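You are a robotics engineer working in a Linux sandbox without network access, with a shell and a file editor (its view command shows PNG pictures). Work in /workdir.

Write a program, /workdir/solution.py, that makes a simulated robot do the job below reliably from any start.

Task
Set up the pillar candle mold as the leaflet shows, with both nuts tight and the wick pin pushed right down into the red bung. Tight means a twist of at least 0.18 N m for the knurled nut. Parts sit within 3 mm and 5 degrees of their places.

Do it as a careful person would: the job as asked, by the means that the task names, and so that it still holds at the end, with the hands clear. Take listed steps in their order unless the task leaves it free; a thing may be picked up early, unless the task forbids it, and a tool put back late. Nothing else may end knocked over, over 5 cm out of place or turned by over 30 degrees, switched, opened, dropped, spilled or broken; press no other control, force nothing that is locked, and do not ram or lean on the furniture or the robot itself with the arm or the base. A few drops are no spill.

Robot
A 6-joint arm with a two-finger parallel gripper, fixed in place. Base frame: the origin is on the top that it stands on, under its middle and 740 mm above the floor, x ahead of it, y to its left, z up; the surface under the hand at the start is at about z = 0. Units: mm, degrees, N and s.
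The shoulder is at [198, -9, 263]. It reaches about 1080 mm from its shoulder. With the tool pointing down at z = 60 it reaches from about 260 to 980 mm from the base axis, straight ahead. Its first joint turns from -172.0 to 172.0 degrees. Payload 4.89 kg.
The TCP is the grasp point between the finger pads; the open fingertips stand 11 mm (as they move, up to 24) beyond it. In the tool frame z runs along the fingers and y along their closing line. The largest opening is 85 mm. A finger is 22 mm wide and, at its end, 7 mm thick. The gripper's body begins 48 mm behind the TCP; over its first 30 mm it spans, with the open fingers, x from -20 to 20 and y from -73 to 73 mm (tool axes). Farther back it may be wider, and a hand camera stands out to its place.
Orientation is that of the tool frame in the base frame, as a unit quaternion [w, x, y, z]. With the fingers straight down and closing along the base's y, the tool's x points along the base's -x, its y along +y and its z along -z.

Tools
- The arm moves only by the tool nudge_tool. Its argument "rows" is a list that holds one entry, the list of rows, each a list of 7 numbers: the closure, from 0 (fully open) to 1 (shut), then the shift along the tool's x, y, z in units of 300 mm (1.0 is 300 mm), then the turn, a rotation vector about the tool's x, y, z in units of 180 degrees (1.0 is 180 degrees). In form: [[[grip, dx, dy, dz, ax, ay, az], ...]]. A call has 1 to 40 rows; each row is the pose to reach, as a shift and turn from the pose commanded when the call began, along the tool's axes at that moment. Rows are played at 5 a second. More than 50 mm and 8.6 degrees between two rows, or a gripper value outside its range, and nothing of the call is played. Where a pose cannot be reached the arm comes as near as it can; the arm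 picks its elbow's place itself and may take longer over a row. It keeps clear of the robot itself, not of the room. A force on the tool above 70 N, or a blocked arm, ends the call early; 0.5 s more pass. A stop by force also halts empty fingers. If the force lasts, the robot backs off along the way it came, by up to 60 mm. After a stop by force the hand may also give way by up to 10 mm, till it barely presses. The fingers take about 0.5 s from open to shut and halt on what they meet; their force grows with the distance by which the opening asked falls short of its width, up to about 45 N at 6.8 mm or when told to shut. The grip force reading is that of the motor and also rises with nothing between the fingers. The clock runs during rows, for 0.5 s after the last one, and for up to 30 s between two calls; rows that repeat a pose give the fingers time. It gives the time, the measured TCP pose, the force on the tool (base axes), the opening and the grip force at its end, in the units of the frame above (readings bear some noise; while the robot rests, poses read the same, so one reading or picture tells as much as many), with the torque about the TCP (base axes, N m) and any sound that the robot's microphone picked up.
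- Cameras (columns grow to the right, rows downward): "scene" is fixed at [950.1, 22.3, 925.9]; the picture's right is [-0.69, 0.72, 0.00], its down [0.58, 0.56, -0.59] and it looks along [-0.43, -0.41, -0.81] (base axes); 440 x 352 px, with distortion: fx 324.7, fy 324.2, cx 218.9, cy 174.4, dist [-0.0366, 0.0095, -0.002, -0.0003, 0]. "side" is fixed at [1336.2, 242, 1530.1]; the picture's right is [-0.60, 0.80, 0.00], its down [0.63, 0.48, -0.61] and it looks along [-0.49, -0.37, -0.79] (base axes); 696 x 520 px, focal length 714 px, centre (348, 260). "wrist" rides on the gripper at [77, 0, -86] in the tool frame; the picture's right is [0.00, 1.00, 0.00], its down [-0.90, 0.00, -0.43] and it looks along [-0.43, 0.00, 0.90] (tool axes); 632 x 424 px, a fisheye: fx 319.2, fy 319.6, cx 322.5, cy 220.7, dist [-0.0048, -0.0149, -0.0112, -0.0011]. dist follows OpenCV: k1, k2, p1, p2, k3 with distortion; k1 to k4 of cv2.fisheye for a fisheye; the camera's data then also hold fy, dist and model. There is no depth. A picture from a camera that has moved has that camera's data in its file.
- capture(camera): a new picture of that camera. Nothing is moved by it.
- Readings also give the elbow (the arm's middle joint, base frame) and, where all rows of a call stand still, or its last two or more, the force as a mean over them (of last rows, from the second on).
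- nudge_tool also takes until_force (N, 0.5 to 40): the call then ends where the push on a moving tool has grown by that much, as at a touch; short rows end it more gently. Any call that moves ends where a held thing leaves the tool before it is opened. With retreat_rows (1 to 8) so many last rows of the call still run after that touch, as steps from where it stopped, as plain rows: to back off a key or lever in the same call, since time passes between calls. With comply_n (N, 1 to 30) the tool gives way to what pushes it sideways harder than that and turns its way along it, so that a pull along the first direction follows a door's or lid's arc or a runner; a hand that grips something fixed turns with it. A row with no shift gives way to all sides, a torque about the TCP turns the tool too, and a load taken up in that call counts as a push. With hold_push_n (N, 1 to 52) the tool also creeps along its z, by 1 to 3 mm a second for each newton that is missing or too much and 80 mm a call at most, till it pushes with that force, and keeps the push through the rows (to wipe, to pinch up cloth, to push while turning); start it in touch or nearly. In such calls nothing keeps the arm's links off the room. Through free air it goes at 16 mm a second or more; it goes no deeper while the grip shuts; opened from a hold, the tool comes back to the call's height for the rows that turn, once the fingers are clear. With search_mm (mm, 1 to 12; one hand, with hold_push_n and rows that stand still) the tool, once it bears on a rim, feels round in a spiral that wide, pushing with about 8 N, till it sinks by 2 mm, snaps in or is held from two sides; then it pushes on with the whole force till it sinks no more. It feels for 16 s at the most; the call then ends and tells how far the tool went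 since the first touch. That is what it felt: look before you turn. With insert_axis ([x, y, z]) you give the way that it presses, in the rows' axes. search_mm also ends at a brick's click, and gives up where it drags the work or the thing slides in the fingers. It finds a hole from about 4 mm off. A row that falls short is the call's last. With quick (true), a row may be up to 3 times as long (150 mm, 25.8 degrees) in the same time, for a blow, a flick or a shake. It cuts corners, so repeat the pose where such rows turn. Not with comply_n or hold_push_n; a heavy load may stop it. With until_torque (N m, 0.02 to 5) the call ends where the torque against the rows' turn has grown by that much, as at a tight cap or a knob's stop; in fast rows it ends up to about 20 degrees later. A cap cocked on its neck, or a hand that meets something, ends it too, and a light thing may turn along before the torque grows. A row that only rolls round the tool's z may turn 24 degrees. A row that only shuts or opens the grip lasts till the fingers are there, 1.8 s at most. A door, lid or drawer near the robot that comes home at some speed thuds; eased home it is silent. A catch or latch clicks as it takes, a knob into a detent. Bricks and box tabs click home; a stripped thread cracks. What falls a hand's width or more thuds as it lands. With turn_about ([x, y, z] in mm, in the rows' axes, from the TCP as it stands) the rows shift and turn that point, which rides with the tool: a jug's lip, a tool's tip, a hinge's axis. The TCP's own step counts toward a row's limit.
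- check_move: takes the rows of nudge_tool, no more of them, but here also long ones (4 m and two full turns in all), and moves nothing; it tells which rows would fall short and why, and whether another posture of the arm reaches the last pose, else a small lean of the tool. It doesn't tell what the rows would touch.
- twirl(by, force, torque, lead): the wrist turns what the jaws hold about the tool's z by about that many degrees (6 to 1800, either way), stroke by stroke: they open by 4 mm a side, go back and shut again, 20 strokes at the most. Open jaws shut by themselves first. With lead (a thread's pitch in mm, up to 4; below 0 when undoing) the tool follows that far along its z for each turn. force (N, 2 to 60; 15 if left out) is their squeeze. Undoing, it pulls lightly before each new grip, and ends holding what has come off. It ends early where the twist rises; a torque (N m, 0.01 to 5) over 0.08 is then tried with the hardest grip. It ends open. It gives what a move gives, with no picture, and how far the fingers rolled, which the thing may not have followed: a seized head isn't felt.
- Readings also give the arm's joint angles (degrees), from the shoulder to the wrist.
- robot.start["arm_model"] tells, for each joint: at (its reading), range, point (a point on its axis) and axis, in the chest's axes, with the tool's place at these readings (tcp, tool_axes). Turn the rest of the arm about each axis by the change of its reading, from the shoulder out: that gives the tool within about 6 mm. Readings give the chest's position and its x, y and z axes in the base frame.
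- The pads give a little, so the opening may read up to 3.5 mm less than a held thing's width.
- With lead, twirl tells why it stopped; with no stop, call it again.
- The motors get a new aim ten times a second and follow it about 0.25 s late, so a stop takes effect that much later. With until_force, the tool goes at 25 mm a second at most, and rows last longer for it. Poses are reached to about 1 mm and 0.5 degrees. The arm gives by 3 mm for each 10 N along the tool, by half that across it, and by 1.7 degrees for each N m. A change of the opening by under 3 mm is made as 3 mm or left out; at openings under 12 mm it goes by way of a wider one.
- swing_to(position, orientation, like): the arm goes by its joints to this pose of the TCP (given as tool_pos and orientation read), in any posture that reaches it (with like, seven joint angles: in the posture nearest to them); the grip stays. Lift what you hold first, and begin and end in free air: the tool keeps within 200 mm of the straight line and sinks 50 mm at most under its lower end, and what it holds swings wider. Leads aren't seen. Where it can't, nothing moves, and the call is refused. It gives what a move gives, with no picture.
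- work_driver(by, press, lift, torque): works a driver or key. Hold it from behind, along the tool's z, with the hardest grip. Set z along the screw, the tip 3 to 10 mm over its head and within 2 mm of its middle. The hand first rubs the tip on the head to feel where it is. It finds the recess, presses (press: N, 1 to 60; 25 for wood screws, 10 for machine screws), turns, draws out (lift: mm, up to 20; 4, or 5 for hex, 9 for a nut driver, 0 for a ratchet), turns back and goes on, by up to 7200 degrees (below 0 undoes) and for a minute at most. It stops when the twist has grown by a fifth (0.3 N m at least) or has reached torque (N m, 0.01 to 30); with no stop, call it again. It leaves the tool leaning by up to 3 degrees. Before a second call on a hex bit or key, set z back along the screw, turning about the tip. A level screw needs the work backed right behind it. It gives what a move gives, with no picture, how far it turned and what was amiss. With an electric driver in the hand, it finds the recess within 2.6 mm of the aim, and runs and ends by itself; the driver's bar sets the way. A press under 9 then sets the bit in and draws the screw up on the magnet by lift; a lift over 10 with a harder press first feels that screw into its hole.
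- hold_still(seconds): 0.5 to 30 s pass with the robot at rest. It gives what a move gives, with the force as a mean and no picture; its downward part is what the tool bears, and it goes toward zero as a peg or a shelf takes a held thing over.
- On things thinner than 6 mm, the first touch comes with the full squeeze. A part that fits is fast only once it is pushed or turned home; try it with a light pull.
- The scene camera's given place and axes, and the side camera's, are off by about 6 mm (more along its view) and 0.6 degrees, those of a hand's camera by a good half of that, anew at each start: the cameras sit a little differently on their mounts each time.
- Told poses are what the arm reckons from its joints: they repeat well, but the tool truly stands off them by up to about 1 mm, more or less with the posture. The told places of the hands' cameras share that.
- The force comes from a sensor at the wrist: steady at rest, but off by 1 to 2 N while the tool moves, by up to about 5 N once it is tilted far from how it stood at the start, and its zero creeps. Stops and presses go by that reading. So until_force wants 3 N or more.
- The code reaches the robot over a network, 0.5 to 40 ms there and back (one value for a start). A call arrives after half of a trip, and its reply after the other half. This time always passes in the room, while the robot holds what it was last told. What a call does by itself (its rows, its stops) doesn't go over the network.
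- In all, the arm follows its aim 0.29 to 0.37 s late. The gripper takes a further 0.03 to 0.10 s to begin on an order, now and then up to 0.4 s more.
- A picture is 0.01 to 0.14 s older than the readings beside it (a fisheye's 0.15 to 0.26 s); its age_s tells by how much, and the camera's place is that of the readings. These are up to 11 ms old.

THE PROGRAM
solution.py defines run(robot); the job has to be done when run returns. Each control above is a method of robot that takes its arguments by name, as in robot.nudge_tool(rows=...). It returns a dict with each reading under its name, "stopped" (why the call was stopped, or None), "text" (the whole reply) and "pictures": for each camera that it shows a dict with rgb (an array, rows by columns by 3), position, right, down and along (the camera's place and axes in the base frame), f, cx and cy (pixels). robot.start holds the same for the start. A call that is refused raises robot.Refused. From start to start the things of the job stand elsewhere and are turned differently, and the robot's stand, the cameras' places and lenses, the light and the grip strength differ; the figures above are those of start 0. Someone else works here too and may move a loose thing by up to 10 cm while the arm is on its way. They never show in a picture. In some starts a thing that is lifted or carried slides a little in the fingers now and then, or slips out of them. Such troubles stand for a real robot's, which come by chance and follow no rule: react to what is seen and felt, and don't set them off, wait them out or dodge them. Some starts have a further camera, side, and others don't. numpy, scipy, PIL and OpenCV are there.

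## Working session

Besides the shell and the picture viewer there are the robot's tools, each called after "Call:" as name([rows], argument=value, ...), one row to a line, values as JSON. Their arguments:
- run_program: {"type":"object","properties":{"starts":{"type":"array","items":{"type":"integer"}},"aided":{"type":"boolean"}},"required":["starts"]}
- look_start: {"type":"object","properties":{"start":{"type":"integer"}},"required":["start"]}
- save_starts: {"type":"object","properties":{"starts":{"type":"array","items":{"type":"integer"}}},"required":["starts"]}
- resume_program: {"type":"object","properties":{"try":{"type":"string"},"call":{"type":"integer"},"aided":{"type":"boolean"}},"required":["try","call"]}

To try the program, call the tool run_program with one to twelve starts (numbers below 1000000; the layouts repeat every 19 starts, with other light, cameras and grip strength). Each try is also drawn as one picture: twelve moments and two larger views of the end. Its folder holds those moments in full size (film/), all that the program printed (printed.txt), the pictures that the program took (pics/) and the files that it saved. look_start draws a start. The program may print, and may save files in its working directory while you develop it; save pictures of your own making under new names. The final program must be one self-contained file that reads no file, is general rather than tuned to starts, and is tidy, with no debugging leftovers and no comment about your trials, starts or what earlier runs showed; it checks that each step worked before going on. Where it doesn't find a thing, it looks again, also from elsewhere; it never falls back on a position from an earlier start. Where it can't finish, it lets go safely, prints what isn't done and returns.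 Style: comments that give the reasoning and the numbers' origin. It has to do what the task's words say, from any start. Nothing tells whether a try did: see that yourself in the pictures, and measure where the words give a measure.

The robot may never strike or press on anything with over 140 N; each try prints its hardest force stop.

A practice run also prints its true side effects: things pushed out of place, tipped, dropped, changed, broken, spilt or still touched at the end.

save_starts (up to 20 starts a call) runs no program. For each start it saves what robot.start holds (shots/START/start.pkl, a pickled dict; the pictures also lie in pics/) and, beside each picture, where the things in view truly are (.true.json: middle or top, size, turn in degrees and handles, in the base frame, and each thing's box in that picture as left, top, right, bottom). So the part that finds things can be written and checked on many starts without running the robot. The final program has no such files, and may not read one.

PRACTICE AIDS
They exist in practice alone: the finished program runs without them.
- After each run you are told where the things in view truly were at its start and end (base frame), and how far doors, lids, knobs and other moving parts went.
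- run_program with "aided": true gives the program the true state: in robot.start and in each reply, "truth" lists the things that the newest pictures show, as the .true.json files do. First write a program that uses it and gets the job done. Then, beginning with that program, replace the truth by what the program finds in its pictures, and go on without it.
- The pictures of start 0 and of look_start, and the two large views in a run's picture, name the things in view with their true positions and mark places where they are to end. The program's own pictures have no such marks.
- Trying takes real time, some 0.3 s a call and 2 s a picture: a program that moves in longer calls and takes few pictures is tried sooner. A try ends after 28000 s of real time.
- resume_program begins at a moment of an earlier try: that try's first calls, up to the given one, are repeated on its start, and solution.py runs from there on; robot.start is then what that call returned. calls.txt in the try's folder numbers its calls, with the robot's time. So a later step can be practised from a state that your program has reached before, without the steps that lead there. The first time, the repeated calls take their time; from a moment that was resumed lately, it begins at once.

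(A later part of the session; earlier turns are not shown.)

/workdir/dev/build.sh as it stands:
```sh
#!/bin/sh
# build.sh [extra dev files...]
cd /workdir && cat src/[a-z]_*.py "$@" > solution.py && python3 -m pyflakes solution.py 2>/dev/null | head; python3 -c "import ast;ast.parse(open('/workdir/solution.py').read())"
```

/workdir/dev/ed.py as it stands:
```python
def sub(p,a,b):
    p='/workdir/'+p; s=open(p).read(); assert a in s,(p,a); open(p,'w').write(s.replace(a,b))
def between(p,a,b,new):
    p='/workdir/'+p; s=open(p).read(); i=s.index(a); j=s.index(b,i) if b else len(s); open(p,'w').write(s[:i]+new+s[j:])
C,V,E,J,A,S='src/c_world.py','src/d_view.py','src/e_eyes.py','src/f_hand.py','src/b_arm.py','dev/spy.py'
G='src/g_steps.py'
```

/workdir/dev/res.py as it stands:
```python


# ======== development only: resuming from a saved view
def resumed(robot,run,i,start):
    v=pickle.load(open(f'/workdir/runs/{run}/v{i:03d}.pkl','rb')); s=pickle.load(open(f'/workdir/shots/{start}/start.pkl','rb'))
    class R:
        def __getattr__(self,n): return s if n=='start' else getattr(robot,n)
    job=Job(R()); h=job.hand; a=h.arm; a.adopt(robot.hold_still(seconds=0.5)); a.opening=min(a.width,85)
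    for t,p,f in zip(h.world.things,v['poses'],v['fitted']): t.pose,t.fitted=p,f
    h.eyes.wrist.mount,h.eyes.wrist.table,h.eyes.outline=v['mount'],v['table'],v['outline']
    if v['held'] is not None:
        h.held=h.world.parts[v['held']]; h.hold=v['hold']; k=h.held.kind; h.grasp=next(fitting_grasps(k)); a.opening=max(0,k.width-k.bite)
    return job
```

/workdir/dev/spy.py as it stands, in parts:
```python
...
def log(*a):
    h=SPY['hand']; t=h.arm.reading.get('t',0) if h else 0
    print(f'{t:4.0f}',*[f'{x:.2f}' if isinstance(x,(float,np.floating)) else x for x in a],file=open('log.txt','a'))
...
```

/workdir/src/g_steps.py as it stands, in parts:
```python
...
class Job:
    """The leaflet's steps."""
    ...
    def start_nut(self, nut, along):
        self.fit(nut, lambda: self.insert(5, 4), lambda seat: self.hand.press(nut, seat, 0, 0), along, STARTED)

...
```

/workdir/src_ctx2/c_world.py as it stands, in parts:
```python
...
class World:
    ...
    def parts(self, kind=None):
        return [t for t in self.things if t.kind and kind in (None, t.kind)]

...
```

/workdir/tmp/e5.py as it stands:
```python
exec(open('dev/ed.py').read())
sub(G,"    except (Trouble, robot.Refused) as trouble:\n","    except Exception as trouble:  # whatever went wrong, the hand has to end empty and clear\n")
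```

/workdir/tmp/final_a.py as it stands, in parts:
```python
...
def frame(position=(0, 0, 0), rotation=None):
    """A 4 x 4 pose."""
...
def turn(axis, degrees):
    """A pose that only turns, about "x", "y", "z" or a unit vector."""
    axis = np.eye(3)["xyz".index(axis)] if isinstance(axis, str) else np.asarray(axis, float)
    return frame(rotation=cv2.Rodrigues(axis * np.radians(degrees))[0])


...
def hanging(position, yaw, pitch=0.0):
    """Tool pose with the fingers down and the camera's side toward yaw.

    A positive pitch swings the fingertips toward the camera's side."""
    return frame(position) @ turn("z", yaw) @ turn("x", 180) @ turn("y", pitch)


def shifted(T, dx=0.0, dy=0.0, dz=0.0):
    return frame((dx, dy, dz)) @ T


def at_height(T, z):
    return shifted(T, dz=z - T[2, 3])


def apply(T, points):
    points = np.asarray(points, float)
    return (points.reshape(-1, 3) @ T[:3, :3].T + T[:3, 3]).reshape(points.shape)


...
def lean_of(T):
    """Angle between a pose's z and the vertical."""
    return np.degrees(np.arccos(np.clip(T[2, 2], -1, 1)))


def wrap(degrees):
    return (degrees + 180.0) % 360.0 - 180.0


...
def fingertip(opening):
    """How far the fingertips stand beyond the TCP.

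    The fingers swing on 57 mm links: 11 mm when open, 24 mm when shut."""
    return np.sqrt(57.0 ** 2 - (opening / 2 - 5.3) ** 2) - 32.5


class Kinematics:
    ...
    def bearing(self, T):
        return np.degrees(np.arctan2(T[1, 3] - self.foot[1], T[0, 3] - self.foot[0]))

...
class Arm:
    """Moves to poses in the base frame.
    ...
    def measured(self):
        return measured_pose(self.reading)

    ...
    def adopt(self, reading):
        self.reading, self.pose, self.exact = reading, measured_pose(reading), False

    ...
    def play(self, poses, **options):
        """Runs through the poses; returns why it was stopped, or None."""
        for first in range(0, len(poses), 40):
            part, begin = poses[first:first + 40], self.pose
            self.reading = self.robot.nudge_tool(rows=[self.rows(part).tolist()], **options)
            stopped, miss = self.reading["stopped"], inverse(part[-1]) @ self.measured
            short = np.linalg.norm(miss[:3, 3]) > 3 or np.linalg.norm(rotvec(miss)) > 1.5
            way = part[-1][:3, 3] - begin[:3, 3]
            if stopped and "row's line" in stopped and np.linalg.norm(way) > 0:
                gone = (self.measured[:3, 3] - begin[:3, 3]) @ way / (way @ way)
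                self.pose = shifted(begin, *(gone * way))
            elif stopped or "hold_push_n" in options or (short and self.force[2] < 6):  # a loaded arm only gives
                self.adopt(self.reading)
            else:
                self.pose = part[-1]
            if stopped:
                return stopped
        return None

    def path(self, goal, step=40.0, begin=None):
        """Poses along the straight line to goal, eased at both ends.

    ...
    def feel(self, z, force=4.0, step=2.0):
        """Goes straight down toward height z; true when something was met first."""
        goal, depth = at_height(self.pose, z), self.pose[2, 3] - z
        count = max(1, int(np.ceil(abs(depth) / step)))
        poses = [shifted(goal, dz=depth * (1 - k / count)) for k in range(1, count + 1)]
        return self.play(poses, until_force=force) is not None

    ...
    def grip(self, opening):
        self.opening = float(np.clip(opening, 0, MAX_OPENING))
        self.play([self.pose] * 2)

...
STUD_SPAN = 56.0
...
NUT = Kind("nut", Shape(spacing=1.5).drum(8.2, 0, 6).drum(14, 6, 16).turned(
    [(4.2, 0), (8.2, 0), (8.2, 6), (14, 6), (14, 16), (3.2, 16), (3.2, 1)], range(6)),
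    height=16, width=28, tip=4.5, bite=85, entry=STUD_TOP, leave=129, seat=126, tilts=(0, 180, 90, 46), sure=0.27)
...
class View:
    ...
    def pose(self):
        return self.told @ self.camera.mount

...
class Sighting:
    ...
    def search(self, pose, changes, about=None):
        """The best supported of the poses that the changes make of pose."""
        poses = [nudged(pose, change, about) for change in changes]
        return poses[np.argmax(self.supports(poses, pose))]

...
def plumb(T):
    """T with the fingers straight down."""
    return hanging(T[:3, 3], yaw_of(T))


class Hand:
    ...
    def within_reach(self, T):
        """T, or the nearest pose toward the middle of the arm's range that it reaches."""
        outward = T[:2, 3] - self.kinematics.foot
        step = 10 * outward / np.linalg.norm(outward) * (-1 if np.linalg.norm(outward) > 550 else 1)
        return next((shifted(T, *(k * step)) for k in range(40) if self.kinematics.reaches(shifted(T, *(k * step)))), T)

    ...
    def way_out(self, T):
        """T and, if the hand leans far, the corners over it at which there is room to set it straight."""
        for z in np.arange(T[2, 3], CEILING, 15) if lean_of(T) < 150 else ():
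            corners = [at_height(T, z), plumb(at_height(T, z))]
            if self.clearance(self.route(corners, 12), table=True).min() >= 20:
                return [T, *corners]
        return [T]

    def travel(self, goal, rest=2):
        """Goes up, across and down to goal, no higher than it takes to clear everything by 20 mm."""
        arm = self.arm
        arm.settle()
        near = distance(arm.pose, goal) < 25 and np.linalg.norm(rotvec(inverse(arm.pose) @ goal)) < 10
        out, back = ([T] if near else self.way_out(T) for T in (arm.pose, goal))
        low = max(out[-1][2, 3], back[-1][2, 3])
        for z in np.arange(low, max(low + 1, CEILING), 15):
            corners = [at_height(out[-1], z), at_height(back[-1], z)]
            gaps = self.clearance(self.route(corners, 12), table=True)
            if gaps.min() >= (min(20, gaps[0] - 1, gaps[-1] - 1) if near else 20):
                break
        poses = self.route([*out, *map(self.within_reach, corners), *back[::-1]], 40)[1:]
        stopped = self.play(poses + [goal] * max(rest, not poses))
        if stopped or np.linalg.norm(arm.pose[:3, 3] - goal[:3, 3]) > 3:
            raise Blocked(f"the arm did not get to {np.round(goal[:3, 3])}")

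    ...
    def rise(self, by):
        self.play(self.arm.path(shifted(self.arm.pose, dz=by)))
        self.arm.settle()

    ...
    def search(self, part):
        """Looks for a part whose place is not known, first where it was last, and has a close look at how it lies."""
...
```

Call:
run_program(starts=[1000,1001,1002,1003,1004,1005,1006,1007,1008,1009])

```text
start 1000: the program ran to its end; ended at 773 s after 368 calls; force stops 0; side effects: none; picture: runs/040_start1000/film.png
truly, at the start (base frame, mm): silicone bung middle [797.0, -179.0, 9.0], turned 57.0 degrees; clear mold tube middle [908.0, -321.0, 45.0], turned 164.0 degrees; pouring collar middle [814.0, -384.0, 11.0], turned -100.0 degrees; clamp bar middle [496.0, -256.0, 5.0], turned -6.0 degrees; wick pin middle [401.0, -415.0, 73.0], turned 180.0 degrees; knurled nut middle [464.0, -366.0, 8.0], turned 24.0 degrees; knurled nut middle [384.0, -315.0, 8.0], turned 44.0 degrees; leaflet middle [574.0, -630.0, 133.0], turned 180.0 degrees
truly, at the end (base frame, mm): silicone bung middle [600.0, -334.0, 17.0], turned 24.0 degrees; clear mold tube middle [600.0, -333.0, 57.0], turned 172.0 degrees; pouring collar middle [600.0, -333.0, 105.0], turned -98.0 degrees; clamp bar middle [599.0, -334.0, 121.0], turned 0.0 degrees; wick pin middle [600.0, -334.0, 81.0], turned -161.0 degrees; knurled nut middle [656.0, -334.0, 134.0], turned -21.0 degrees; knurled nut middle [544.0, -334.0, 134.0], turned -11.0 degrees; leaflet middle [574.0, -630.0, 133.0], turned 180.0 degrees

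start 1001: the program ran to its end; ended at 759 s after 321 calls; force stops 0; side effects: none; picture: runs/040_start1001/film.png
truly, at the start (base frame, mm): silicone bung middle [184.0, -433.0, 9.0], turned 113.0 degrees; clear mold tube middle [483.0, -345.0, 45.0], turned -146.0 degrees; pouring collar middle [361.0, -364.0, 11.0], turned -126.0 degrees; clamp bar middle [151.0, -601.0, 5.0], turned 146.0 degrees; wick pin middle [415.0, -799.0, 73.0], turned -90.0 degrees; knurled nut middle [416.0, -714.0, 8.0], turned 96.0 degrees; knurled nut middle [250.0, -913.0, 8.0], turned -171.0 degrees
truly, at the end (base frame, mm): silicone bung middle [334.0, -600.0, 17.0], turned 139.0 degrees; clear mold tube middle [334.0, -600.0, 57.0], turned -163.0 degrees; pouring collar middle [334.0, -600.0, 105.0], turned -136.0 degrees; clamp bar middle [334.0, -600.0, 121.0], turned 90.0 degrees; wick pin middle [334.0, -600.0, 81.0], turned -80.0 degrees; knurled nut middle [334.0, -544.0, 134.0], turned -143.0 degrees; knurled nut middle [334.0, -656.0, 134.0], turned 141.0 degrees; leaflet middle [573.0, -653.0, 133.0], turned -91.0 degrees

start 1002: the program ran to its end; ended at 518 s after 342 calls; force stops 0; side effects: none; picture: runs/040_start1002/film.png
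truly, at the start (base frame, mm): silicone bung middle [571.0, -321.0, 9.0], turned -47.0 degrees; clear mold tube middle [495.0, -46.0, 45.0], turned -77.0 degrees; pouring collar middle [445.0, -263.0, 11.0], turned 31.0 degrees; clamp bar middle [569.0, -184.0, 5.0], turned -41.0 degrees; wick pin middle [859.0, -272.0, 73.0], turned -45.0 degrees; knurled nut middle [963.0, -282.0, 8.0], turned 100.0 degrees; knurled nut middle [810.0, -352.0, 8.0], turned 156.0 degrees; leaflet middle [831.0, -33.0, 133.0], turned -52.0 degrees
truly, at the end (base frame, mm): silicone bung middle [661.0, -188.0, 17.0], turned -17.0 degrees; clear mold tube middle [661.0, -188.0, 57.0], turned -82.0 degrees; pouring collar middle [661.0, -188.0, 105.0], turned 46.0 degrees; clamp bar middle [660.0, -188.0, 121.0], turned -45.0 degrees; wick pin middle [859.0, -272.0, 73.0], turned -45.0 degrees; knurled nut middle [970.0, -265.0, 13.0], turned 143.0 degrees; knurled nut middle [621.0, -148.0, 134.0], turned -1.0 degrees; leaflet middle [831.0, -33.0, 133.0], turned -52.0 degrees; short cream pillar candle middle [1286.0, -364.0, 30.0], turned -60.0 degrees
Not done: row 1 steps farther than a row can; nothing moved. Still to be fitted: nut, pin.

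start 1003: the program ran to its end; ended at 755 s after 349 calls; force stops 0; side effects: none; picture: runs/040_start1003/film.png
truly, at the start (base frame, mm): silicone bung middle [757.0, -270.0, 9.0], turned 89.0 degrees; clear mold tube middle [968.0, -130.0, 45.0], turned -136.0 degrees; pouring collar middle [758.0, -83.0, 11.0], turned 131.0 degrees; clamp bar middle [492.0, -135.0, 5.0], turned 25.0 degrees; wick pin middle [401.0, -365.0, 73.0], turned 180.0 degrees; knurled nut middle [385.0, -284.0, 8.0], turned -23.0 degrees; knurled nut middle [453.0, -347.0, 8.0], turned 21.0 degrees
truly, at the end (base frame, mm): silicone bung middle [601.0, -285.0, 17.0], turned 64.0 degrees; clear mold tube middle [600.0, -285.0, 57.0], turned -141.0 degrees; pouring collar middle [600.0, -284.0, 105.0], turned 100.0 degrees; clamp bar middle [599.0, -284.0, 121.0], turned 0.0 degrees; wick pin middle [600.0, -284.0, 81.0], turned -161.0 degrees; knurled nut middle [656.0, -284.0, 134.0], turned 74.0 degrees; knurled nut middle [544.0, -284.0, 134.0], turned -58.0 degrees; leaflet middle [505.0, -541.0, 133.0], turned 180.0 degrees

start 1004: the program ran to its end; ended at 919 s after 464 calls; force stops 0; side effects: none; picture: runs/040_start1004/film.png
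truly, at the start (base frame, mm): silicone bung middle [503.0, -115.0, 9.0], turned -11.0 degrees; clear mold tube middle [448.0, -2.0, 45.0], turned 21.0 degrees; pouring collar middle [691.0, -114.0, 11.0], turned 26.0 degrees; clamp bar middle [675.0, -410.0, 5.0], turned -61.0 degrees; wick pin middle [859.0, -272.0, 73.0], turned -45.0 degrees; knurled nut middle [601.0, -335.0, 8.0], turned 28.0 degrees; knurled nut middle [752.0, -329.0, 8.0], turned 148.0 degrees; leaflet middle [788.0, 22.0, 133.0], turned -48.0 degrees
truly, at the end (base frame, mm): silicone bung middle [660.0, -188.0, 17.0], turned -1.0 degrees; clear mold tube middle [660.0, -188.0, 57.0], turned -90.0 degrees; pouring collar middle [660.0, -188.0, 105.0], turned 115.0 degrees; clamp bar middle [661.0, -188.0, 121.0], turned -45.0 degrees; wick pin middle [660.0, -188.0, 80.0], turned -40.0 degrees; knurled nut middle [700.0, -228.0, 134.0], turned -44.0 degrees; knurled nut middle [621.0, -149.0, 134.0], turned -123.0 degrees; leaflet middle [788.0, 22.0, 133.0], turned -48.0 degrees

start 1005: the program ran to its end; ended at 758 s after 327 calls; force stops 0; side effects: none; picture: runs/040_start1005/film.png
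truly, at the start (base frame, mm): silicone bung middle [899.0, -223.0, 9.0], turned 74.0 degrees; clear mold tube middle [620.0, -445.0, 45.0], turned -61.0 degrees; pouring collar middle [752.0, -423.0, 11.0], turned -167.0 degrees; clamp bar middle [469.0, -238.0, 5.0], turned 6.0 degrees; wick pin middle [401.0, -415.0, 73.0], turned 180.0 degrees; knurled nut middle [534.0, -439.0, 8.0], turned 145.0 degrees; knurled nut middle [309.0, -287.0, 8.0], turned -177.0 degrees
truly, at the end (base frame, mm): silicone bung middle [599.0, -333.0, 17.0], turned 36.0 degrees; clear mold tube middle [599.0, -333.0, 57.0], turned -52.0 degrees; pouring collar middle [599.0, -334.0, 105.0], turned -167.0 degrees; clamp bar middle [600.0, -334.0, 121.0], turned 0.0 degrees; wick pin middle [600.0, -334.0, 81.0], turned -161.0 degrees; knurled nut middle [656.0, -334.0, 134.0], turned -135.0 degrees; knurled nut middle [544.0, -334.0, 134.0], turned 146.0 degrees; leaflet middle [577.0, -628.0, 133.0], turned 179.0 degrees

start 1006: the program ran to its end; ended at 1035 s after 642 calls; force stops 0; side effects: none; picture: runs/040_start1006/film.png
truly, at the start (base frame, mm): silicone bung middle [459.0, -281.0, 9.0], turned 57.0 degrees; clear mold tube middle [273.0, -75.0, 45.0], turned -69.0 degrees; pouring collar middle [530.0, -42.0, 11.0], turned 93.0 degrees; clamp bar middle [556.0, -353.0, 5.0], turned -15.0 degrees; wick pin middle [788.0, -272.0, 73.0], turned -45.0 degrees; knurled nut middle [687.0, -264.0, 8.0], turned 69.0 degrees; knurled nut middle [809.0, -377.0, 8.0], turned 157.0 degrees
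truly, at the end (base frame, mm): silicone bung middle [590.0, -188.0, 17.0], turned 103.0 degrees; clear mold tube middle [590.0, -188.0, 57.0], turned -80.0 degrees; pouring collar middle [589.0, -188.0, 105.0], turned 87.0 degrees; clamp bar middle [590.0, -188.0, 121.0], turned -45.0 degrees; wick pin middle [590.0, -188.0, 80.0], turned -41.0 degrees; knurled nut middle [629.0, -228.0, 134.0], turned -13.0 degrees; knurled nut middle [550.0, -149.0, 134.0], turned -167.0 degrees; leaflet middle [859.0, -56.0, 133.0], turned -46.0 degrees

start 1007: the program ran to its end; ended at 857 s after 399 calls; force stops 0; side effects: none; picture: runs/040_start1007/film.png
truly, at the start (base frame, mm): silicone bung middle [733.0, -241.0, 9.0], turned 62.0 degrees; clear mold tube middle [637.0, -203.0, 45.0], turned 74.0 degrees; pouring collar middle [787.0, -344.0, 11.0], turned -18.0 degrees; clamp bar middle [332.0, -263.0, 5.0], turned -173.0 degrees; wick pin middle [401.0, -415.0, 73.0], turned 180.0 degrees; knurled nut middle [483.0, -285.0, 8.0], turned 155.0 degrees; knurled nut middle [339.0, -407.0, 8.0], turned -27.0 degrees; leaflet middle [666.0, -575.0, 133.0], turned 178.0 degrees
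truly, at the end (base frame, mm): silicone bung middle [601.0, -334.0, 17.0], turned -2.0 degrees; clear mold tube middle [601.0, -334.0, 57.0], turned 64.0 degrees; pouring collar middle [601.0, -334.0, 105.0], turned -19.0 degrees; clamp bar middle [599.0, -334.0, 121.0], turned 180.0 degrees; wick pin middle [600.0, -334.0, 81.0], turned 178.0 degrees; knurled nut middle [656.0, -334.0, 134.0], turned -167.0 degrees; knurled nut middle [544.0, -334.0, 134.0], turned -122.0 degrees; leaflet middle [666.0, -575.0, 133.0], turned 178.0 degrees

start 1008: the program ran to its end; ended at 726 s after 325 calls; force stops 0; side effects: none; picture: runs/040_start1008/film.png
truly, at the start (base frame, mm): silicone bung middle [699.0, -200.0, 9.0], turned -80.0 degrees; clear mold tube middle [640.0, -454.0, 45.0], turned 30.0 degrees; pouring collar middle [842.0, -253.0, 11.0], turned -167.0 degrees; clamp bar middle [470.0, -231.0, 5.0], turned 169.0 degrees; wick pin middle [401.0, -415.0, 73.0], turned 180.0 degrees; knurled nut middle [341.0, -375.0, 8.0], turned 70.0 degrees; knurled nut middle [333.0, -251.0, 8.0], turned 162.0 degrees; short cream pillar candle middle [33.0, -652.0, 30.0], turned 165.0 degrees; tall cream pillar candle middle [-50.0, -674.0, 40.0], turned -171.0 degrees
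truly, at the end (base frame, mm): silicone bung middle [599.0, -334.0, 17.0], turned -106.0 degrees; clear mold tube middle [599.0, -334.0, 57.0], turned 40.0 degrees; pouring collar middle [599.0, -333.0, 105.0], turned -177.0 degrees; clamp bar middle [600.0, -334.0, 121.0], turned 180.0 degrees; wick pin middle [599.0, -334.0, 81.0], turned -163.0 degrees; knurled nut middle [544.0, -334.0, 134.0], turned -20.0 degrees; knurled nut middle [656.0, -334.0, 134.0], turned -114.0 degrees; leaflet middle [619.0, -622.0, 133.0], turned -180.0 degrees

start 1009: the program ran to its end; ended at 747 s after 324 calls; force stops 0; side effects: none; picture: runs/040_start1009/film.png
truly, at the start (base frame, mm): silicone bung middle [548.0, -70.0, 9.0], turned -20.0 degrees; clear mold tube middle [667.0, -114.0, 45.0], turned 156.0 degrees; pouring collar middle [797.0, -244.0, 11.0], turned 112.0 degrees; clamp bar middle [363.0, -104.0, 5.0], turned 61.0 degrees; wick pin middle [301.0, -315.0, 73.0], turned 180.0 degrees; knurled nut middle [334.0, -216.0, 8.0], turned -23.0 degrees; knurled nut middle [273.0, -364.0, 8.0], turned 56.0 degrees
truly, at the end (base frame, mm): silicone bung middle [500.0, -234.0, 17.0], turned -57.0 degrees; clear mold tube middle [500.0, -234.0, 57.0], turned 138.0 degrees; pouring collar middle [500.0, -233.0, 105.0], turned 102.0 degrees; clamp bar middle [500.0, -235.0, 121.0], turned 0.0 degrees; wick pin middle [500.0, -234.0, 80.0], turned -160.0 degrees; knurled nut middle [556.0, -234.0, 134.0], turned 68.0 degrees; knurled nut middle [444.0, -234.0, 134.0], turned 47.0 degrees; leaflet middle [550.0, -470.0, 133.0], turned 173.0 degrees
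```

```bash
cd /workdir; tail -32 runs/040_start1002/calls.txt; cat runs/040_start1002/printed.txt; ls runs/040_start1002/pics | tail -4
```

```text
310 506.3 s check_move
311 506.4 s check_move
312 506.5 s check_move
313 506.6 s check_move
314 506.7 s check_move
315 506.7 s check_move
316 506.8 s check_move
317 506.9 s check_move
318 507.0 s check_move
319 507.0 s check_move
320 507.2 s check_move
321 507.2 s check_move
322 507.3 s check_move
323 507.4 s check_move
324 507.5 s check_move
325 507.5 s check_move
326 507.6 s check_move
327 507.7 s check_move
328 507.7 s check_move
329 507.8 s check_move
330 507.9 s check_move
331 507.9 s check_move
332 508.0 s check_move
333 508.1 s check_move
334 508.1 s check_move
335 508.2 s check_move
336 508.4 s check_move
337 508.4 s check_move
338 508.5 s check_move
339 516.5 s nudge_tool
340 517.6 s nudge_tool
341 518.5 s swing_to
Not done: row 1 steps farther than a row can; nothing moved. Still to be fitted: nut, pin.
313_wrist.json
313_wrist.png
315_wrist.json
315_wrist.png
```

View /workdir/runs/040_start1002/film.png

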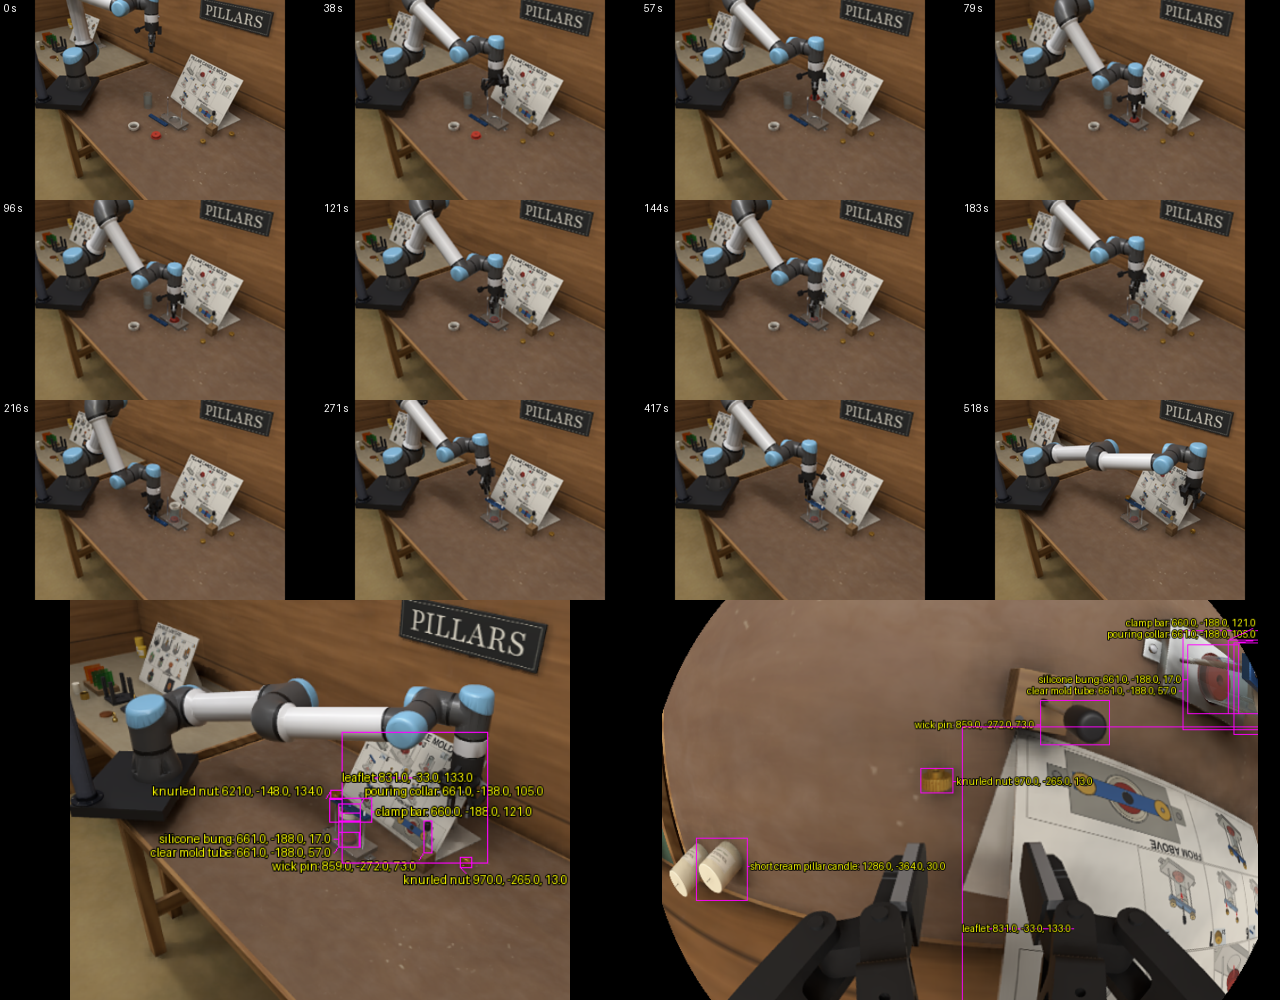

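```bash
cd /workdir; awk '{print $4}' runs/040_start1002/calls.txt | uniq -c | tail -22 | tr '\n' ' '; grep -c check_move runs/040_start1002/calls.txt; dev/build.sh dev/spy.py
```

```text
      1 capture       1 nudge_tool       1 capture       1 nudge_tool       1 capture       1 nudge_tool       1 capture       1 nudge_tool       1 capture       1 nudge_tool       1 capture       1 nudge_tool       1 capture       1 nudge_tool       1 capture       1 nudge_tool       1 capture       1 nudge_tool       1 capture      61 check_move       2 nudge_tool       1 swing_to 120
```

Call:
run_program(starts=[1002], aided=true)

```text
start 1002: the program ran to its end; ended at 875 s after 396 calls; force stops 0; side effects: none; picture: runs/041_start1002/film.png
truly, at the start (base frame, mm): silicone bung middle [571.0, -321.0, 9.0], turned -47.0 degrees; clear mold tube middle [495.0, -46.0, 45.0], turned -77.0 degrees; pouring collar middle [445.0, -263.0, 11.0], turned 31.0 degrees; clamp bar middle [569.0, -184.0, 5.0], turned -41.0 degrees; wick pin middle [859.0, -272.0, 73.0], turned -45.0 degrees; knurled nut middle [963.0, -282.0, 8.0], turned 100.0 degrees; knurled nut middle [810.0, -352.0, 8.0], turned 156.0 degrees; leaflet middle [831.0, -33.0, 133.0], turned -52.0 degrees
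truly, at the end (base frame, mm): silicone bung middle [661.0, -188.0, 17.0], turned -16.0 degrees; clear mold tube middle [662.0, -188.0, 57.0], turned -82.0 degrees; pouring collar middle [661.0, -188.0, 105.0], turned 45.0 degrees; clamp bar middle [660.0, -188.0, 121.0], turned -45.0 degrees; wick pin middle [661.0, -188.0, 80.0], turned -42.0 degrees; knurled nut middle [700.0, -228.0, 134.0], turned 67.0 degrees; knurled nut middle [621.0, -149.0, 134.0], turned -177.0 degrees; leaflet middle [831.0, -33.0, 133.0], turned -52.0 degrees
```

```bash
cd /workdir; N=20 python3 dev/summ.py '041*'; grep -n "nut" runs/041_start1002/log.txt | cut -c1-150 | sed -n 3,24p; grep -c refused runs/041_start1002/log.txt; sed -n 250,279p runs/040_start1002/calls.txt | tr '\n' ';'
```

```text
041_start1002 DONE 874
     255 RAISE play Slipped the nut was lost or caught on the way stopped in row 2: the held thing left the tool; the commanded pose is now
     286 !examine nut True v38 q=0.59 rough [ 808.8 -351.8 10.2] 0 q 0.59 0.92 err[-1.2 0.4 0. ] tilt0/0 2.2s
     304 RAISE play Slipped the nut was lost or caught on the way stopped in row 2: the held thing left the tool; the commanded pose is now
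     335 !examine nut True v46 q=0.58 rough [ 808.7 -351.5 10.2] 0 q 0.58 0.93 err[-1.5 0.7 0. ] tilt0/0 2.4s
     822 lower pin True foot 124.57
     827 lower pin True foot 127.84
     834 lower pin False foot 111.06
     839 lower pin True foot 23.37
48: 242 plan nut (0.0, 42.0, 'lean', 0, 0) 0.3s
49: 247 follow nut True v31 q=0.74,0.75 moved 0.3 err[-1.3  0.1  0. ] tilt0/0
50: 249 follow nut True v32 q=0.71,0.72 moved 0.2 err[-1.2  0.3  0. ] tilt0/0
51: 254 in_hand nut v33 q= w 27.30 d [ 0.7  0.  -0. ] -0.00 err[ 1.3  0.5 -0.4] tilt0/0
52: 255 RAISE play Slipped the nut was lost or caught on the way stopped in row 2: the held thing left the tool; the commanded pose is now the measure
53: 286 !examine nut True v38 q=0.59 rough [ 808.8 -351.8   10.2] 0 q 0.59 0.92 err[-1.2  0.4  0. ] tilt0/0 2.2s
54: 286 plan nut (0.0, 42.0, 'lean', 0, 0) 0.4s
55: 296 follow nut True v39 q=0.74,0.74 moved 0.3 err[-1.5  0.6  0. ] tilt0/0
56: 298 follow nut True v40 q=0.71,0.72 moved 0.5 err[-1.   0.3  0. ] tilt0/0
57: 303 in_hand nut v41 q= w 25.90 d [ 0.3  0.  -0. ] 0.00 err[ 1.2  0.6 -0.4] tilt0/0
58: 304 RAISE play Slipped the nut was lost or caught on the way stopped in row 2: the held thing left the tool; the commanded pose is now the measure
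59: 335 !examine nut True v46 q=0.58 rough [ 808.7 -351.5   10.2] 0 q 0.58 0.93 err[-1.5  0.7  0. ] tilt0/0 2.4s
60: 335 plan nut (0.0, 42.0, 'lean', 0, 0) 0.3s
61: 345 follow nut True v47 q=0.75,0.75 moved 0.4 err[-1.5  0.2  0. ] tilt0/0
62: 347 follow nut True v48 q=0.70,0.70 moved 0.3 err[-1.4  0.5  0. ] tilt0/0
63: 352 in_hand nut v49 q= w 25.90 d [0.1 0.  0. ] -0.00 err[ 1.3 -0.1  0.1] tilt0/0
64: 357 in_hand nut v50 q= w 25.90 d [ 0.4  0.  -0. ] 0.00 err[ 1.  -0.1 -0.1] tilt0/0
65: 360 in_hand nut v51 q= w 25.90 d [-0.3  0.   0. ] -0.00 err[1.  0.5 0.2] tilt0/0
66: 364 lower nut True foot 132.27 
67: 371 press nut over -0.85 v52 err[-1.8 -0.3 -0. ] tilt0/0
70: 502 plan nut (4.0, 42.0, 'lean', 8, 8) 1.8s
71: 511 follow nut True v53 q=0.74,0.74 moved 0.3 err[-1.6  0.3  0. ] tilt0/0
0
250 435.8 s nudge_tool;251 437.1 s nudge_tool;252 438.0 s nudge_tool;253 438.9 s swing_to;254 444.3 s nudge_tool;255 444.3 s capture;256 447.5 s nudge_tool;257 448.4 s swing_to;258 453.0 s nudge_tool;259 453.0 s capture;260 459.3 s nudge_tool;261 459.3 s capture;262 463.7 s nudge_tool;263 463.7 s capture;264 468.9 s nudge_tool;265 468.9 s capture;266 474.0 s nudge_tool;267 474.0 s capture;268 478.4 s nudge_tool;269 478.4 s capture;270 484.8 s nudge_tool;271 484.8 s capture;272 489.8 s nudge_tool;273 489.8 s capture;274 495.7 s nudge_tool;275 495.7 s capture;276 501.4 s nudge_tool;277 501.5 s capture;278 503.8 s check_move;279 503.8 s check_move;
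```

```bash
cd /workdir; cat > tmp/r1.py <<'EOF'

def run(robot):
    global NT
    job=resumed(robot,'041_start1002',53,14); h=job.hand; nut=h.world.parts[5]
    nut.pose=frame((970,-265,14))
    h.search(nut)
    _rows=Arm.play
    def play(self,poses,**o):
        if len(poses)>12:
            for first in range(0,len(poses),40):
                r=_rows(self,poses[first:first+40],**o)
                print(first,len(poses),'want',poses[min(first+39,len(poses)-1)][:3,3],round(180-lean_of(poses[min(first+39,len(poses)-1)])),'at',self.measured[:3,3],self.joints,r,[l[:300] for l in self.reading['text'].splitlines() if 'short' in l])
                if r: return r
            return None
        return _rows(self,poses,**o)
    Arm.play=play
    job.start_nut(nut,STUD_SPAN)
EOF
ls shots | tr '\n' ' '; dev/build.sh dev/spy.py dev/res.py tmp/r1.py
```

```text
0 1 10 11 12 13 14 15 16 17 18 2 3 4 400 404 405 5 6 7 8 9 
```

Call:
save_starts(starts=[1002])

```text
shots/1002: start.pkl, pics/000_scene.true.json, pics/000_wrist.true.json, pics/000_side.true.json
```

```bash
cd /workdir; sed -i "s/,53,14)/,53,1002)/" tmp/r1.py; dev/build.sh dev/spy.py dev/res.py tmp/r1.py
```

```text
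(no output)
```

Call:
resume_program(try="040_start1002", call=277, aided=true)

```text
start 1002: the program crashed; ended at 546 s after 84 calls; force stops 0; side effects: none; picture: runs/043_start1002/film.png
truly, at the start (base frame, mm): silicone bung middle [571.0, -321.0, 9.0], turned -47.0 degrees; clear mold tube middle [495.0, -46.0, 45.0], turned -77.0 degrees; pouring collar middle [445.0, -263.0, 11.0], turned 31.0 degrees; clamp bar middle [569.0, -184.0, 5.0], turned -41.0 degrees; wick pin middle [859.0, -272.0, 73.0], turned -45.0 degrees; knurled nut middle [963.0, -282.0, 8.0], turned 100.0 degrees; knurled nut middle [810.0, -352.0, 8.0], turned 156.0 degrees; leaflet middle [831.0, -33.0, 133.0], turned -52.0 degrees
truly, at the end (base frame, mm): silicone bung middle [661.0, -188.0, 17.0], turned -17.0 degrees; clear mold tube middle [661.0, -188.0, 57.0], turned -82.0 degrees; pouring collar middle [661.0, -188.0, 105.0], turned 46.0 degrees; clamp bar middle [660.0, -188.0, 121.0], turned -45.0 degrees; wick pin middle [859.0, -272.0, 73.0], turned -45.0 degrees; knurled nut middle [970.0, -265.0, 13.0], turned 143.0 degrees; knurled nut middle [621.0, -148.0, 134.0], turned -1.0 degrees; leaflet middle [831.0, -33.0, 133.0], turned -52.0 degrees; short cream pillar candle middle [1286.0, -364.0, 30.0], turned -60.0 degrees
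1  80.3  90.  -79.5] None ['out of reach, approached as far as the arm can: row 37 (row 37: joint 3 at its end (1 is at the shoulder); short by 30.0 mm and 0.0 degrees)']
Traceback (most recent call last):
  File "solution.py", line 1913, in run
    job.start_nut(nut,STUD_SPAN)
    ~~~~~~~~~~~~~^^^^^^^^^^^^^^^
  File "solution.py", line 1780, in start_nut
    self.fit(nut, lambda: self.insert(5, 4), lambda seat: self.hand.press(nut, seat, 0, 0), along, STARTED)
    ~~~~~~~~^^^^^^^^^^^^^^^^^^^^^^^^^^^^^^^^^^^^^^^^^^^^^^^^^^^^^^^^^^^^^^^^^^^^^^^^^^^^^^^^^^^^^^^^^^^^^^^
  File "solution.py", line 1836, in g
    try: r=f(self,*a,**k)
           ~^^^^^^^^^^^^^
  File "solution.py", line 1681, in fit
    if not self.bring(part, seat):
           ~~~~~~~~~~^^^^^^^^^^^^
  File "solution.py", line 1705, in bring
    hand.set_upright(part)
    ~~~~~~~~~~~~~~~~^^^^^^
  File "solution.py", line 1836, in g
    try: r=f(self,*a,**k)
           ~^^^^^^^^^^^^^
  File "solution.py", line 1588, in set_upright
    if self.fetch(part, grasp, planned):
       ~~~~~~~~~~^^^^^^^^^^^^^^^^^^^^^^
  File "solution.py", line 1836, in g
    try: r=f(self,*a,**k)
           ~^^^^^^^^^^^^^
  File "solution.py", line 1494, in fetch
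    self.travel(self.within_reach(shifted(part.pose @ grasp.tool, dz=rise)))
    ~~~~~~~~~~~^^^^^^^^^^^^^^^^^^^^^^^^^^^^^^^^^^^^^^^^^^^^^^^^^^^^^^^^^^^^^
  File "solution.py", line 1836, in g
    try: r=f(self,*a,**k)
           ~^^^^^^^^^^^^^
  File "solution.py", line 1316, in travel
    stopped = self.play(poses + [goal] * max(rest, not poses))
  File "solution.py", line 1836, in g
    try: r=f(self,*a,**k)
           ~^^^^^^^^^^^^^
  File "solution.py", line 1321, in play
    stopped = self.arm.play(poses)
  File "solution.py", line 1907, in play
    r=_rows(self,poses[first:first+40],**o)
  File "solution.py", line 231, in play
    self.reading = self.robot.nudge_tool(rows=[self.rows(part).tolist()], **options)
                   ~~~~~~~~~~~~~~~~~~~~~^^^^^^^^^^^^^^^^^^^^^^^^^^^^^^^^^^^^^^^^^^^^
Refused: row 1 steps farther than a row can; nothing moved
```

```bash
cd /workdir; grep -v refused runs/042_start1002/log.txt | cut -c1-170 | head -30; grep -c refused runs/042_start1002/log.txt
```

```text
grep: runs/042_start1002/log.txt: No such file or directory
grep: runs/042_start1002/log.txt: No such file or directory
```

```bash
cd /workdir; cat runs/043_start1002/log.txt | cut -c1-120 | awk '!/refused/ || (c++%6==0)' | head -30; head -c 2500 runs/043_start1002/printed.txt
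```

```text
 531 !examine nut True v4 q=0.46 rough [ 969.  -262.9   14. ] 90 q 0.46 0.50 err[-1.7  0.   1. ] tilt90/90 2.0s
 531 plan nut (1.8, 40.0, 'lean', 35, 35) 1.3s
0 47 want [ 964.5 -270.4  137.8] 7 at [ 935.8 -261.6  171. ] [-25.1  78.9   1.1  80.3  90.  -79.5] None ['out of reach, approached as far as the arm can: row 37 (row 37: joint 3 at its end (1 is at the shoulder); short by 30.0 mm and 0.0 degrees)']
Traceback (most recent call last):
  File "solution.py", line 1913, in run
    job.start_nut(nut,STUD_SPAN)
    ~~~~~~~~~~~~~^^^^^^^^^^^^^^^
  File "solution.py", line 1780, in start_nut
    self.fit(nut, lambda: self.insert(5, 4), lambda seat: self.hand.press(nut, seat, 0, 0), along, STARTED)
    ~~~~~~~~^^^^^^^^^^^^^^^^^^^^^^^^^^^^^^^^^^^^^^^^^^^^^^^^^^^^^^^^^^^^^^^^^^^^^^^^^^^^^^^^^^^^^^^^^^^^^^^
  File "solution.py", line 1836, in g
    try: r=f(self,*a,**k)
           ~^^^^^^^^^^^^^
  File "solution.py", line 1681, in fit
    if not self.bring(part, seat):
           ~~~~~~~~~~^^^^^^^^^^^^
  File "solution.py", line 1705, in bring
    hand.set_upright(part)
    ~~~~~~~~~~~~~~~~^^^^^^
  File "solution.py", line 1836, in g
    try: r=f(self,*a,**k)
           ~^^^^^^^^^^^^^
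  File "solution.py", line 1588, in set_upright
    if self.fetch(part, grasp, planned):
       ~~~~~~~~~~^^^^^^^^^^^^^^^^^^^^^^
  File "solution.py", line 1836, in g
    try: r=f(self,*a,**k)
           ~^^^^^^^^^^^^^
  File "solution.py", line 1494, in fetch
    self.travel(self.within_reach(shifted(part.pose @ grasp.tool, dz=rise)))
    ~~~~~~~~~~~^^^^^^^^^^^^^^^^^^^^^^^^^^^^^^^^^^^^^^^^^^^^^^^^^^^^^^^^^^^^^
  File "solution.py", line 1836, in g
    try: r=f(self,*a,**k)
           ~^^^^^^^^^^^^^
  File "solution.py", line 1316, in travel
    stopped = self.play(poses + [goal] * max(rest, not poses))
  File "solution.py", line 1836, in g
    try: r=f(self,*a,**k)
           ~^^^^^^^^^^^^^
  File "solution.py", line 1321, in play
    stopped = self.arm.play(poses)
  File "solution.py", line 1907, in play
    r=_rows(self,poses[first:first+40],**o)
  File "solution.py", line 231, in play
    self.reading = self.robot.nudge_tool(rows=[self.rows(part).tolist()], **options)
                   ~~~~~~~~~~~~~~~~~~~~~^^^^^^^^^^^^^^^^^^^^^^^^^^^^^^^^^^^^^^^^^^^^
```

```bash
cd /workdir; cat > tmp/e6.py <<'EOF'
exec(open('dev/ed.py').read())
sub(A,"""                self.adopt(self.reading)
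            else:
                self.pose = part[-1]
            if stopped:
                return stopped
        return None
""","""                self.adopt(self.reading)
                if not stopped and first + 40 < len(poses):
                    stopped = "fell short"
            else:
                self.pose = part[-1]
            if stopped:
                return stopped
        return None
""")
sub(J,"""            corners = [at_height(T, z), plumb(at_height(T, z))]
""","""            corners = [self.within_reach(at_height(pose, z)) for pose in (T, plumb(T))]
""")
sub(J,"""            corners = [at_height(out[-1], z), at_height(back[-1], z)]
""","""            corners = [self.within_reach(at_height(way[-1], z)) for way in (out, back)]
""")
sub(J,"[*out, *map(self.within_reach, corners), *back[::-1]]","[*out, *corners, *back[::-1]]")
EOF
python3 tmp/e6.py; sed -i 's/if len(poses)>12:/if False:/' tmp/r1.py; dev/build.sh dev/spy.py dev/res.py tmp/r1.py
```

```text
(no output)
```

Call:
resume_program(try="040_start1002", call=277, aided=true)

```text
start 1002: the program ran to its end; ended at 697 s after 326 calls; force stops 0; side effects: none; picture: runs/044_start1002/film.png
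truly, at the start (base frame, mm): silicone bung middle [571.0, -321.0, 9.0], turned -47.0 degrees; clear mold tube middle [495.0, -46.0, 45.0], turned -77.0 degrees; pouring collar middle [445.0, -263.0, 11.0], turned 31.0 degrees; clamp bar middle [569.0, -184.0, 5.0], turned -41.0 degrees; wick pin middle [859.0, -272.0, 73.0], turned -45.0 degrees; knurled nut middle [963.0, -282.0, 8.0], turned 100.0 degrees; knurled nut middle [810.0, -352.0, 8.0], turned 156.0 degrees; leaflet middle [831.0, -33.0, 133.0], turned -52.0 degrees
truly, at the end (base frame, mm): silicone bung middle [661.0, -188.0, 17.0], turned -17.0 degrees; clear mold tube middle [661.0, -188.0, 57.0], turned -82.0 degrees; pouring collar middle [661.0, -188.0, 105.0], turned 46.0 degrees; clamp bar middle [660.0, -188.0, 121.0], turned -45.0 degrees; wick pin middle [859.0, -272.0, 73.0], turned -45.0 degrees; knurled nut middle [700.0, -228.0, 140.0], turned 7.0 degrees; knurled nut middle [621.0, -148.0, 134.0], turned -1.0 degrees; leaflet middle [831.0, -33.0, 133.0], turned -52.0 degrees
```

```bash
cd /workdir; d=$(ls -d runs/04[4-9]_start1002 | tail -1); grep -v refused $d/log.txt | cut -c1-150 | head -30
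```

```text
 531 !examine nut True v4 q=0.46 rough [ 969.  -263.1   14. ] 90 q 0.46 0.49 err[-1.7  0.1  1. ] tilt90/90 1.9s
 531 plan nut (1.8, 40.0, 'lean', 35, 35) 1.3s
 548 follow nut True v5 q=0.44 moved 1.0 err[-2.2 -0.8  1. ] tilt90/90
 550 follow nut True v6 q=0.50 moved 0.2 err[-2.2 -0.6  1. ] tilt90/90
 555 in_hand nut v7 q= w 25.90 d [ 0.6  0.  -0.4] 0.00 err[ 1.6  0.4 -2.4] tilt90/90
 573 !set_down [ 650.  -362.7   16. ] 90
 602 !examine nut True v12 q=0.54 rough [ 660.8 -370.    13. ] 46 q 0.54 0.60 err[-1.3  0.2  1. ] tilt90/90 2.0s
 602 plan nut (1.8, 40.0, 'lean', 35, 30) 1.3s
 617 follow nut True v13 q=0.41 moved 0.6 err[-1.  -0.4  1. ] tilt90/90
 619 follow nut True v14 q=0.44 moved 0.4 err[-0.8 -0.2  1. ] tilt90/90
 624 in_hand nut v15 q= w 25.90 d [ 0.6 -0.   0.4] 0.00 err[2.1 0.2 0.2] tilt90/90
 636 !set_down [ 655.1 -365.7    6.4] 25
 664 !examine nut True v20 q=0.85 rough [ 654.3 -366.2   10.2] 0 q 0.85 0.93 err[-1.4  0.8  0. ] tilt0/0 1.9s
 664 plan nut (0.0, 42.0, 'lean', 0, 0) 0.3s
 672 follow nut True v21 q=0.75,0.75 moved 0.1 err[-1.3  0.8  0. ] tilt0/0
 674 follow nut True v22 q=0.71,0.70 moved 0.1 err[-1.3  1.   0. ] tilt0/0
 678 in_hand nut v23 q= w 25.90 d [-0.2  0.   0. ] -0.00 err[ 1.1 -0.2  0.2] tilt0/0
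 683 in_hand nut v24 q= w 25.90 d [ 0.  0. -0.] -0.00 err[0.8 0.2 0.1] tilt0/0
 686 in_hand nut v25 q= w 25.90 d [0.1 0.  0. ] -0.00 err[0.8 0.3 0.2] tilt0/0
 690 lower nut True foot 131.97 
 697 press nut over -0.75 v26 err[-1.6  0.6 -0. ] tilt0/0
```

```bash
cd /workdir; cat > dev/twist.py <<'EOF'


# ======== development only: measures how tight the nuts are after the job
_job_run=Job.run
def _measure(self):
    _job_run(self); h,a=self.hand,self.arm; robot=a.robot
    for nut,sign in zip(self.world.parts[4:6],(1,1)):
        a.opening=NUT.width+10
        tool=hanging(apply(nut.pose,(0,0,NUT.tip+fingertip(NUT.width))),h.kinematics.bearing(nut.pose)+180)
        h.travel(shifted(tool,dz=45),0); a.feel(tool[2,3],5,5)
        def yaw():
            ts=[t for t in robot.capture(camera='wrist')['truth'] if t['name']=='knurled nut']
            return min(ts,key=lambda t:np.linalg.norm(np.array(t['centre'][:2])-nut.pose[:2,3]))['yaw']
        y0=yaw(); a.grip(0); t0=robot.hold_still(seconds=.5)['wrist_torque'][2]; out=[]; base=a.pose
        for k in range(1,12):
            a.play([base@turn('z',sign*1.2*k)]*3); t=robot.hold_still(seconds=.5)['wrist_torque'][2]-t0; y=wrap(yaw()-y0)
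            out.append(f'{abs(t):.2f}:{y:.0f}')
            if abs(t)>.36 or abs(y)>3: break
        log('TWIST',*out); a.grip(NUT.width+10); h.rise(50)
    log('DONE')
Job.run=_measure
EOF
dev/build.sh dev/spy.py dev/twist.py
```

```text
(no output)
```

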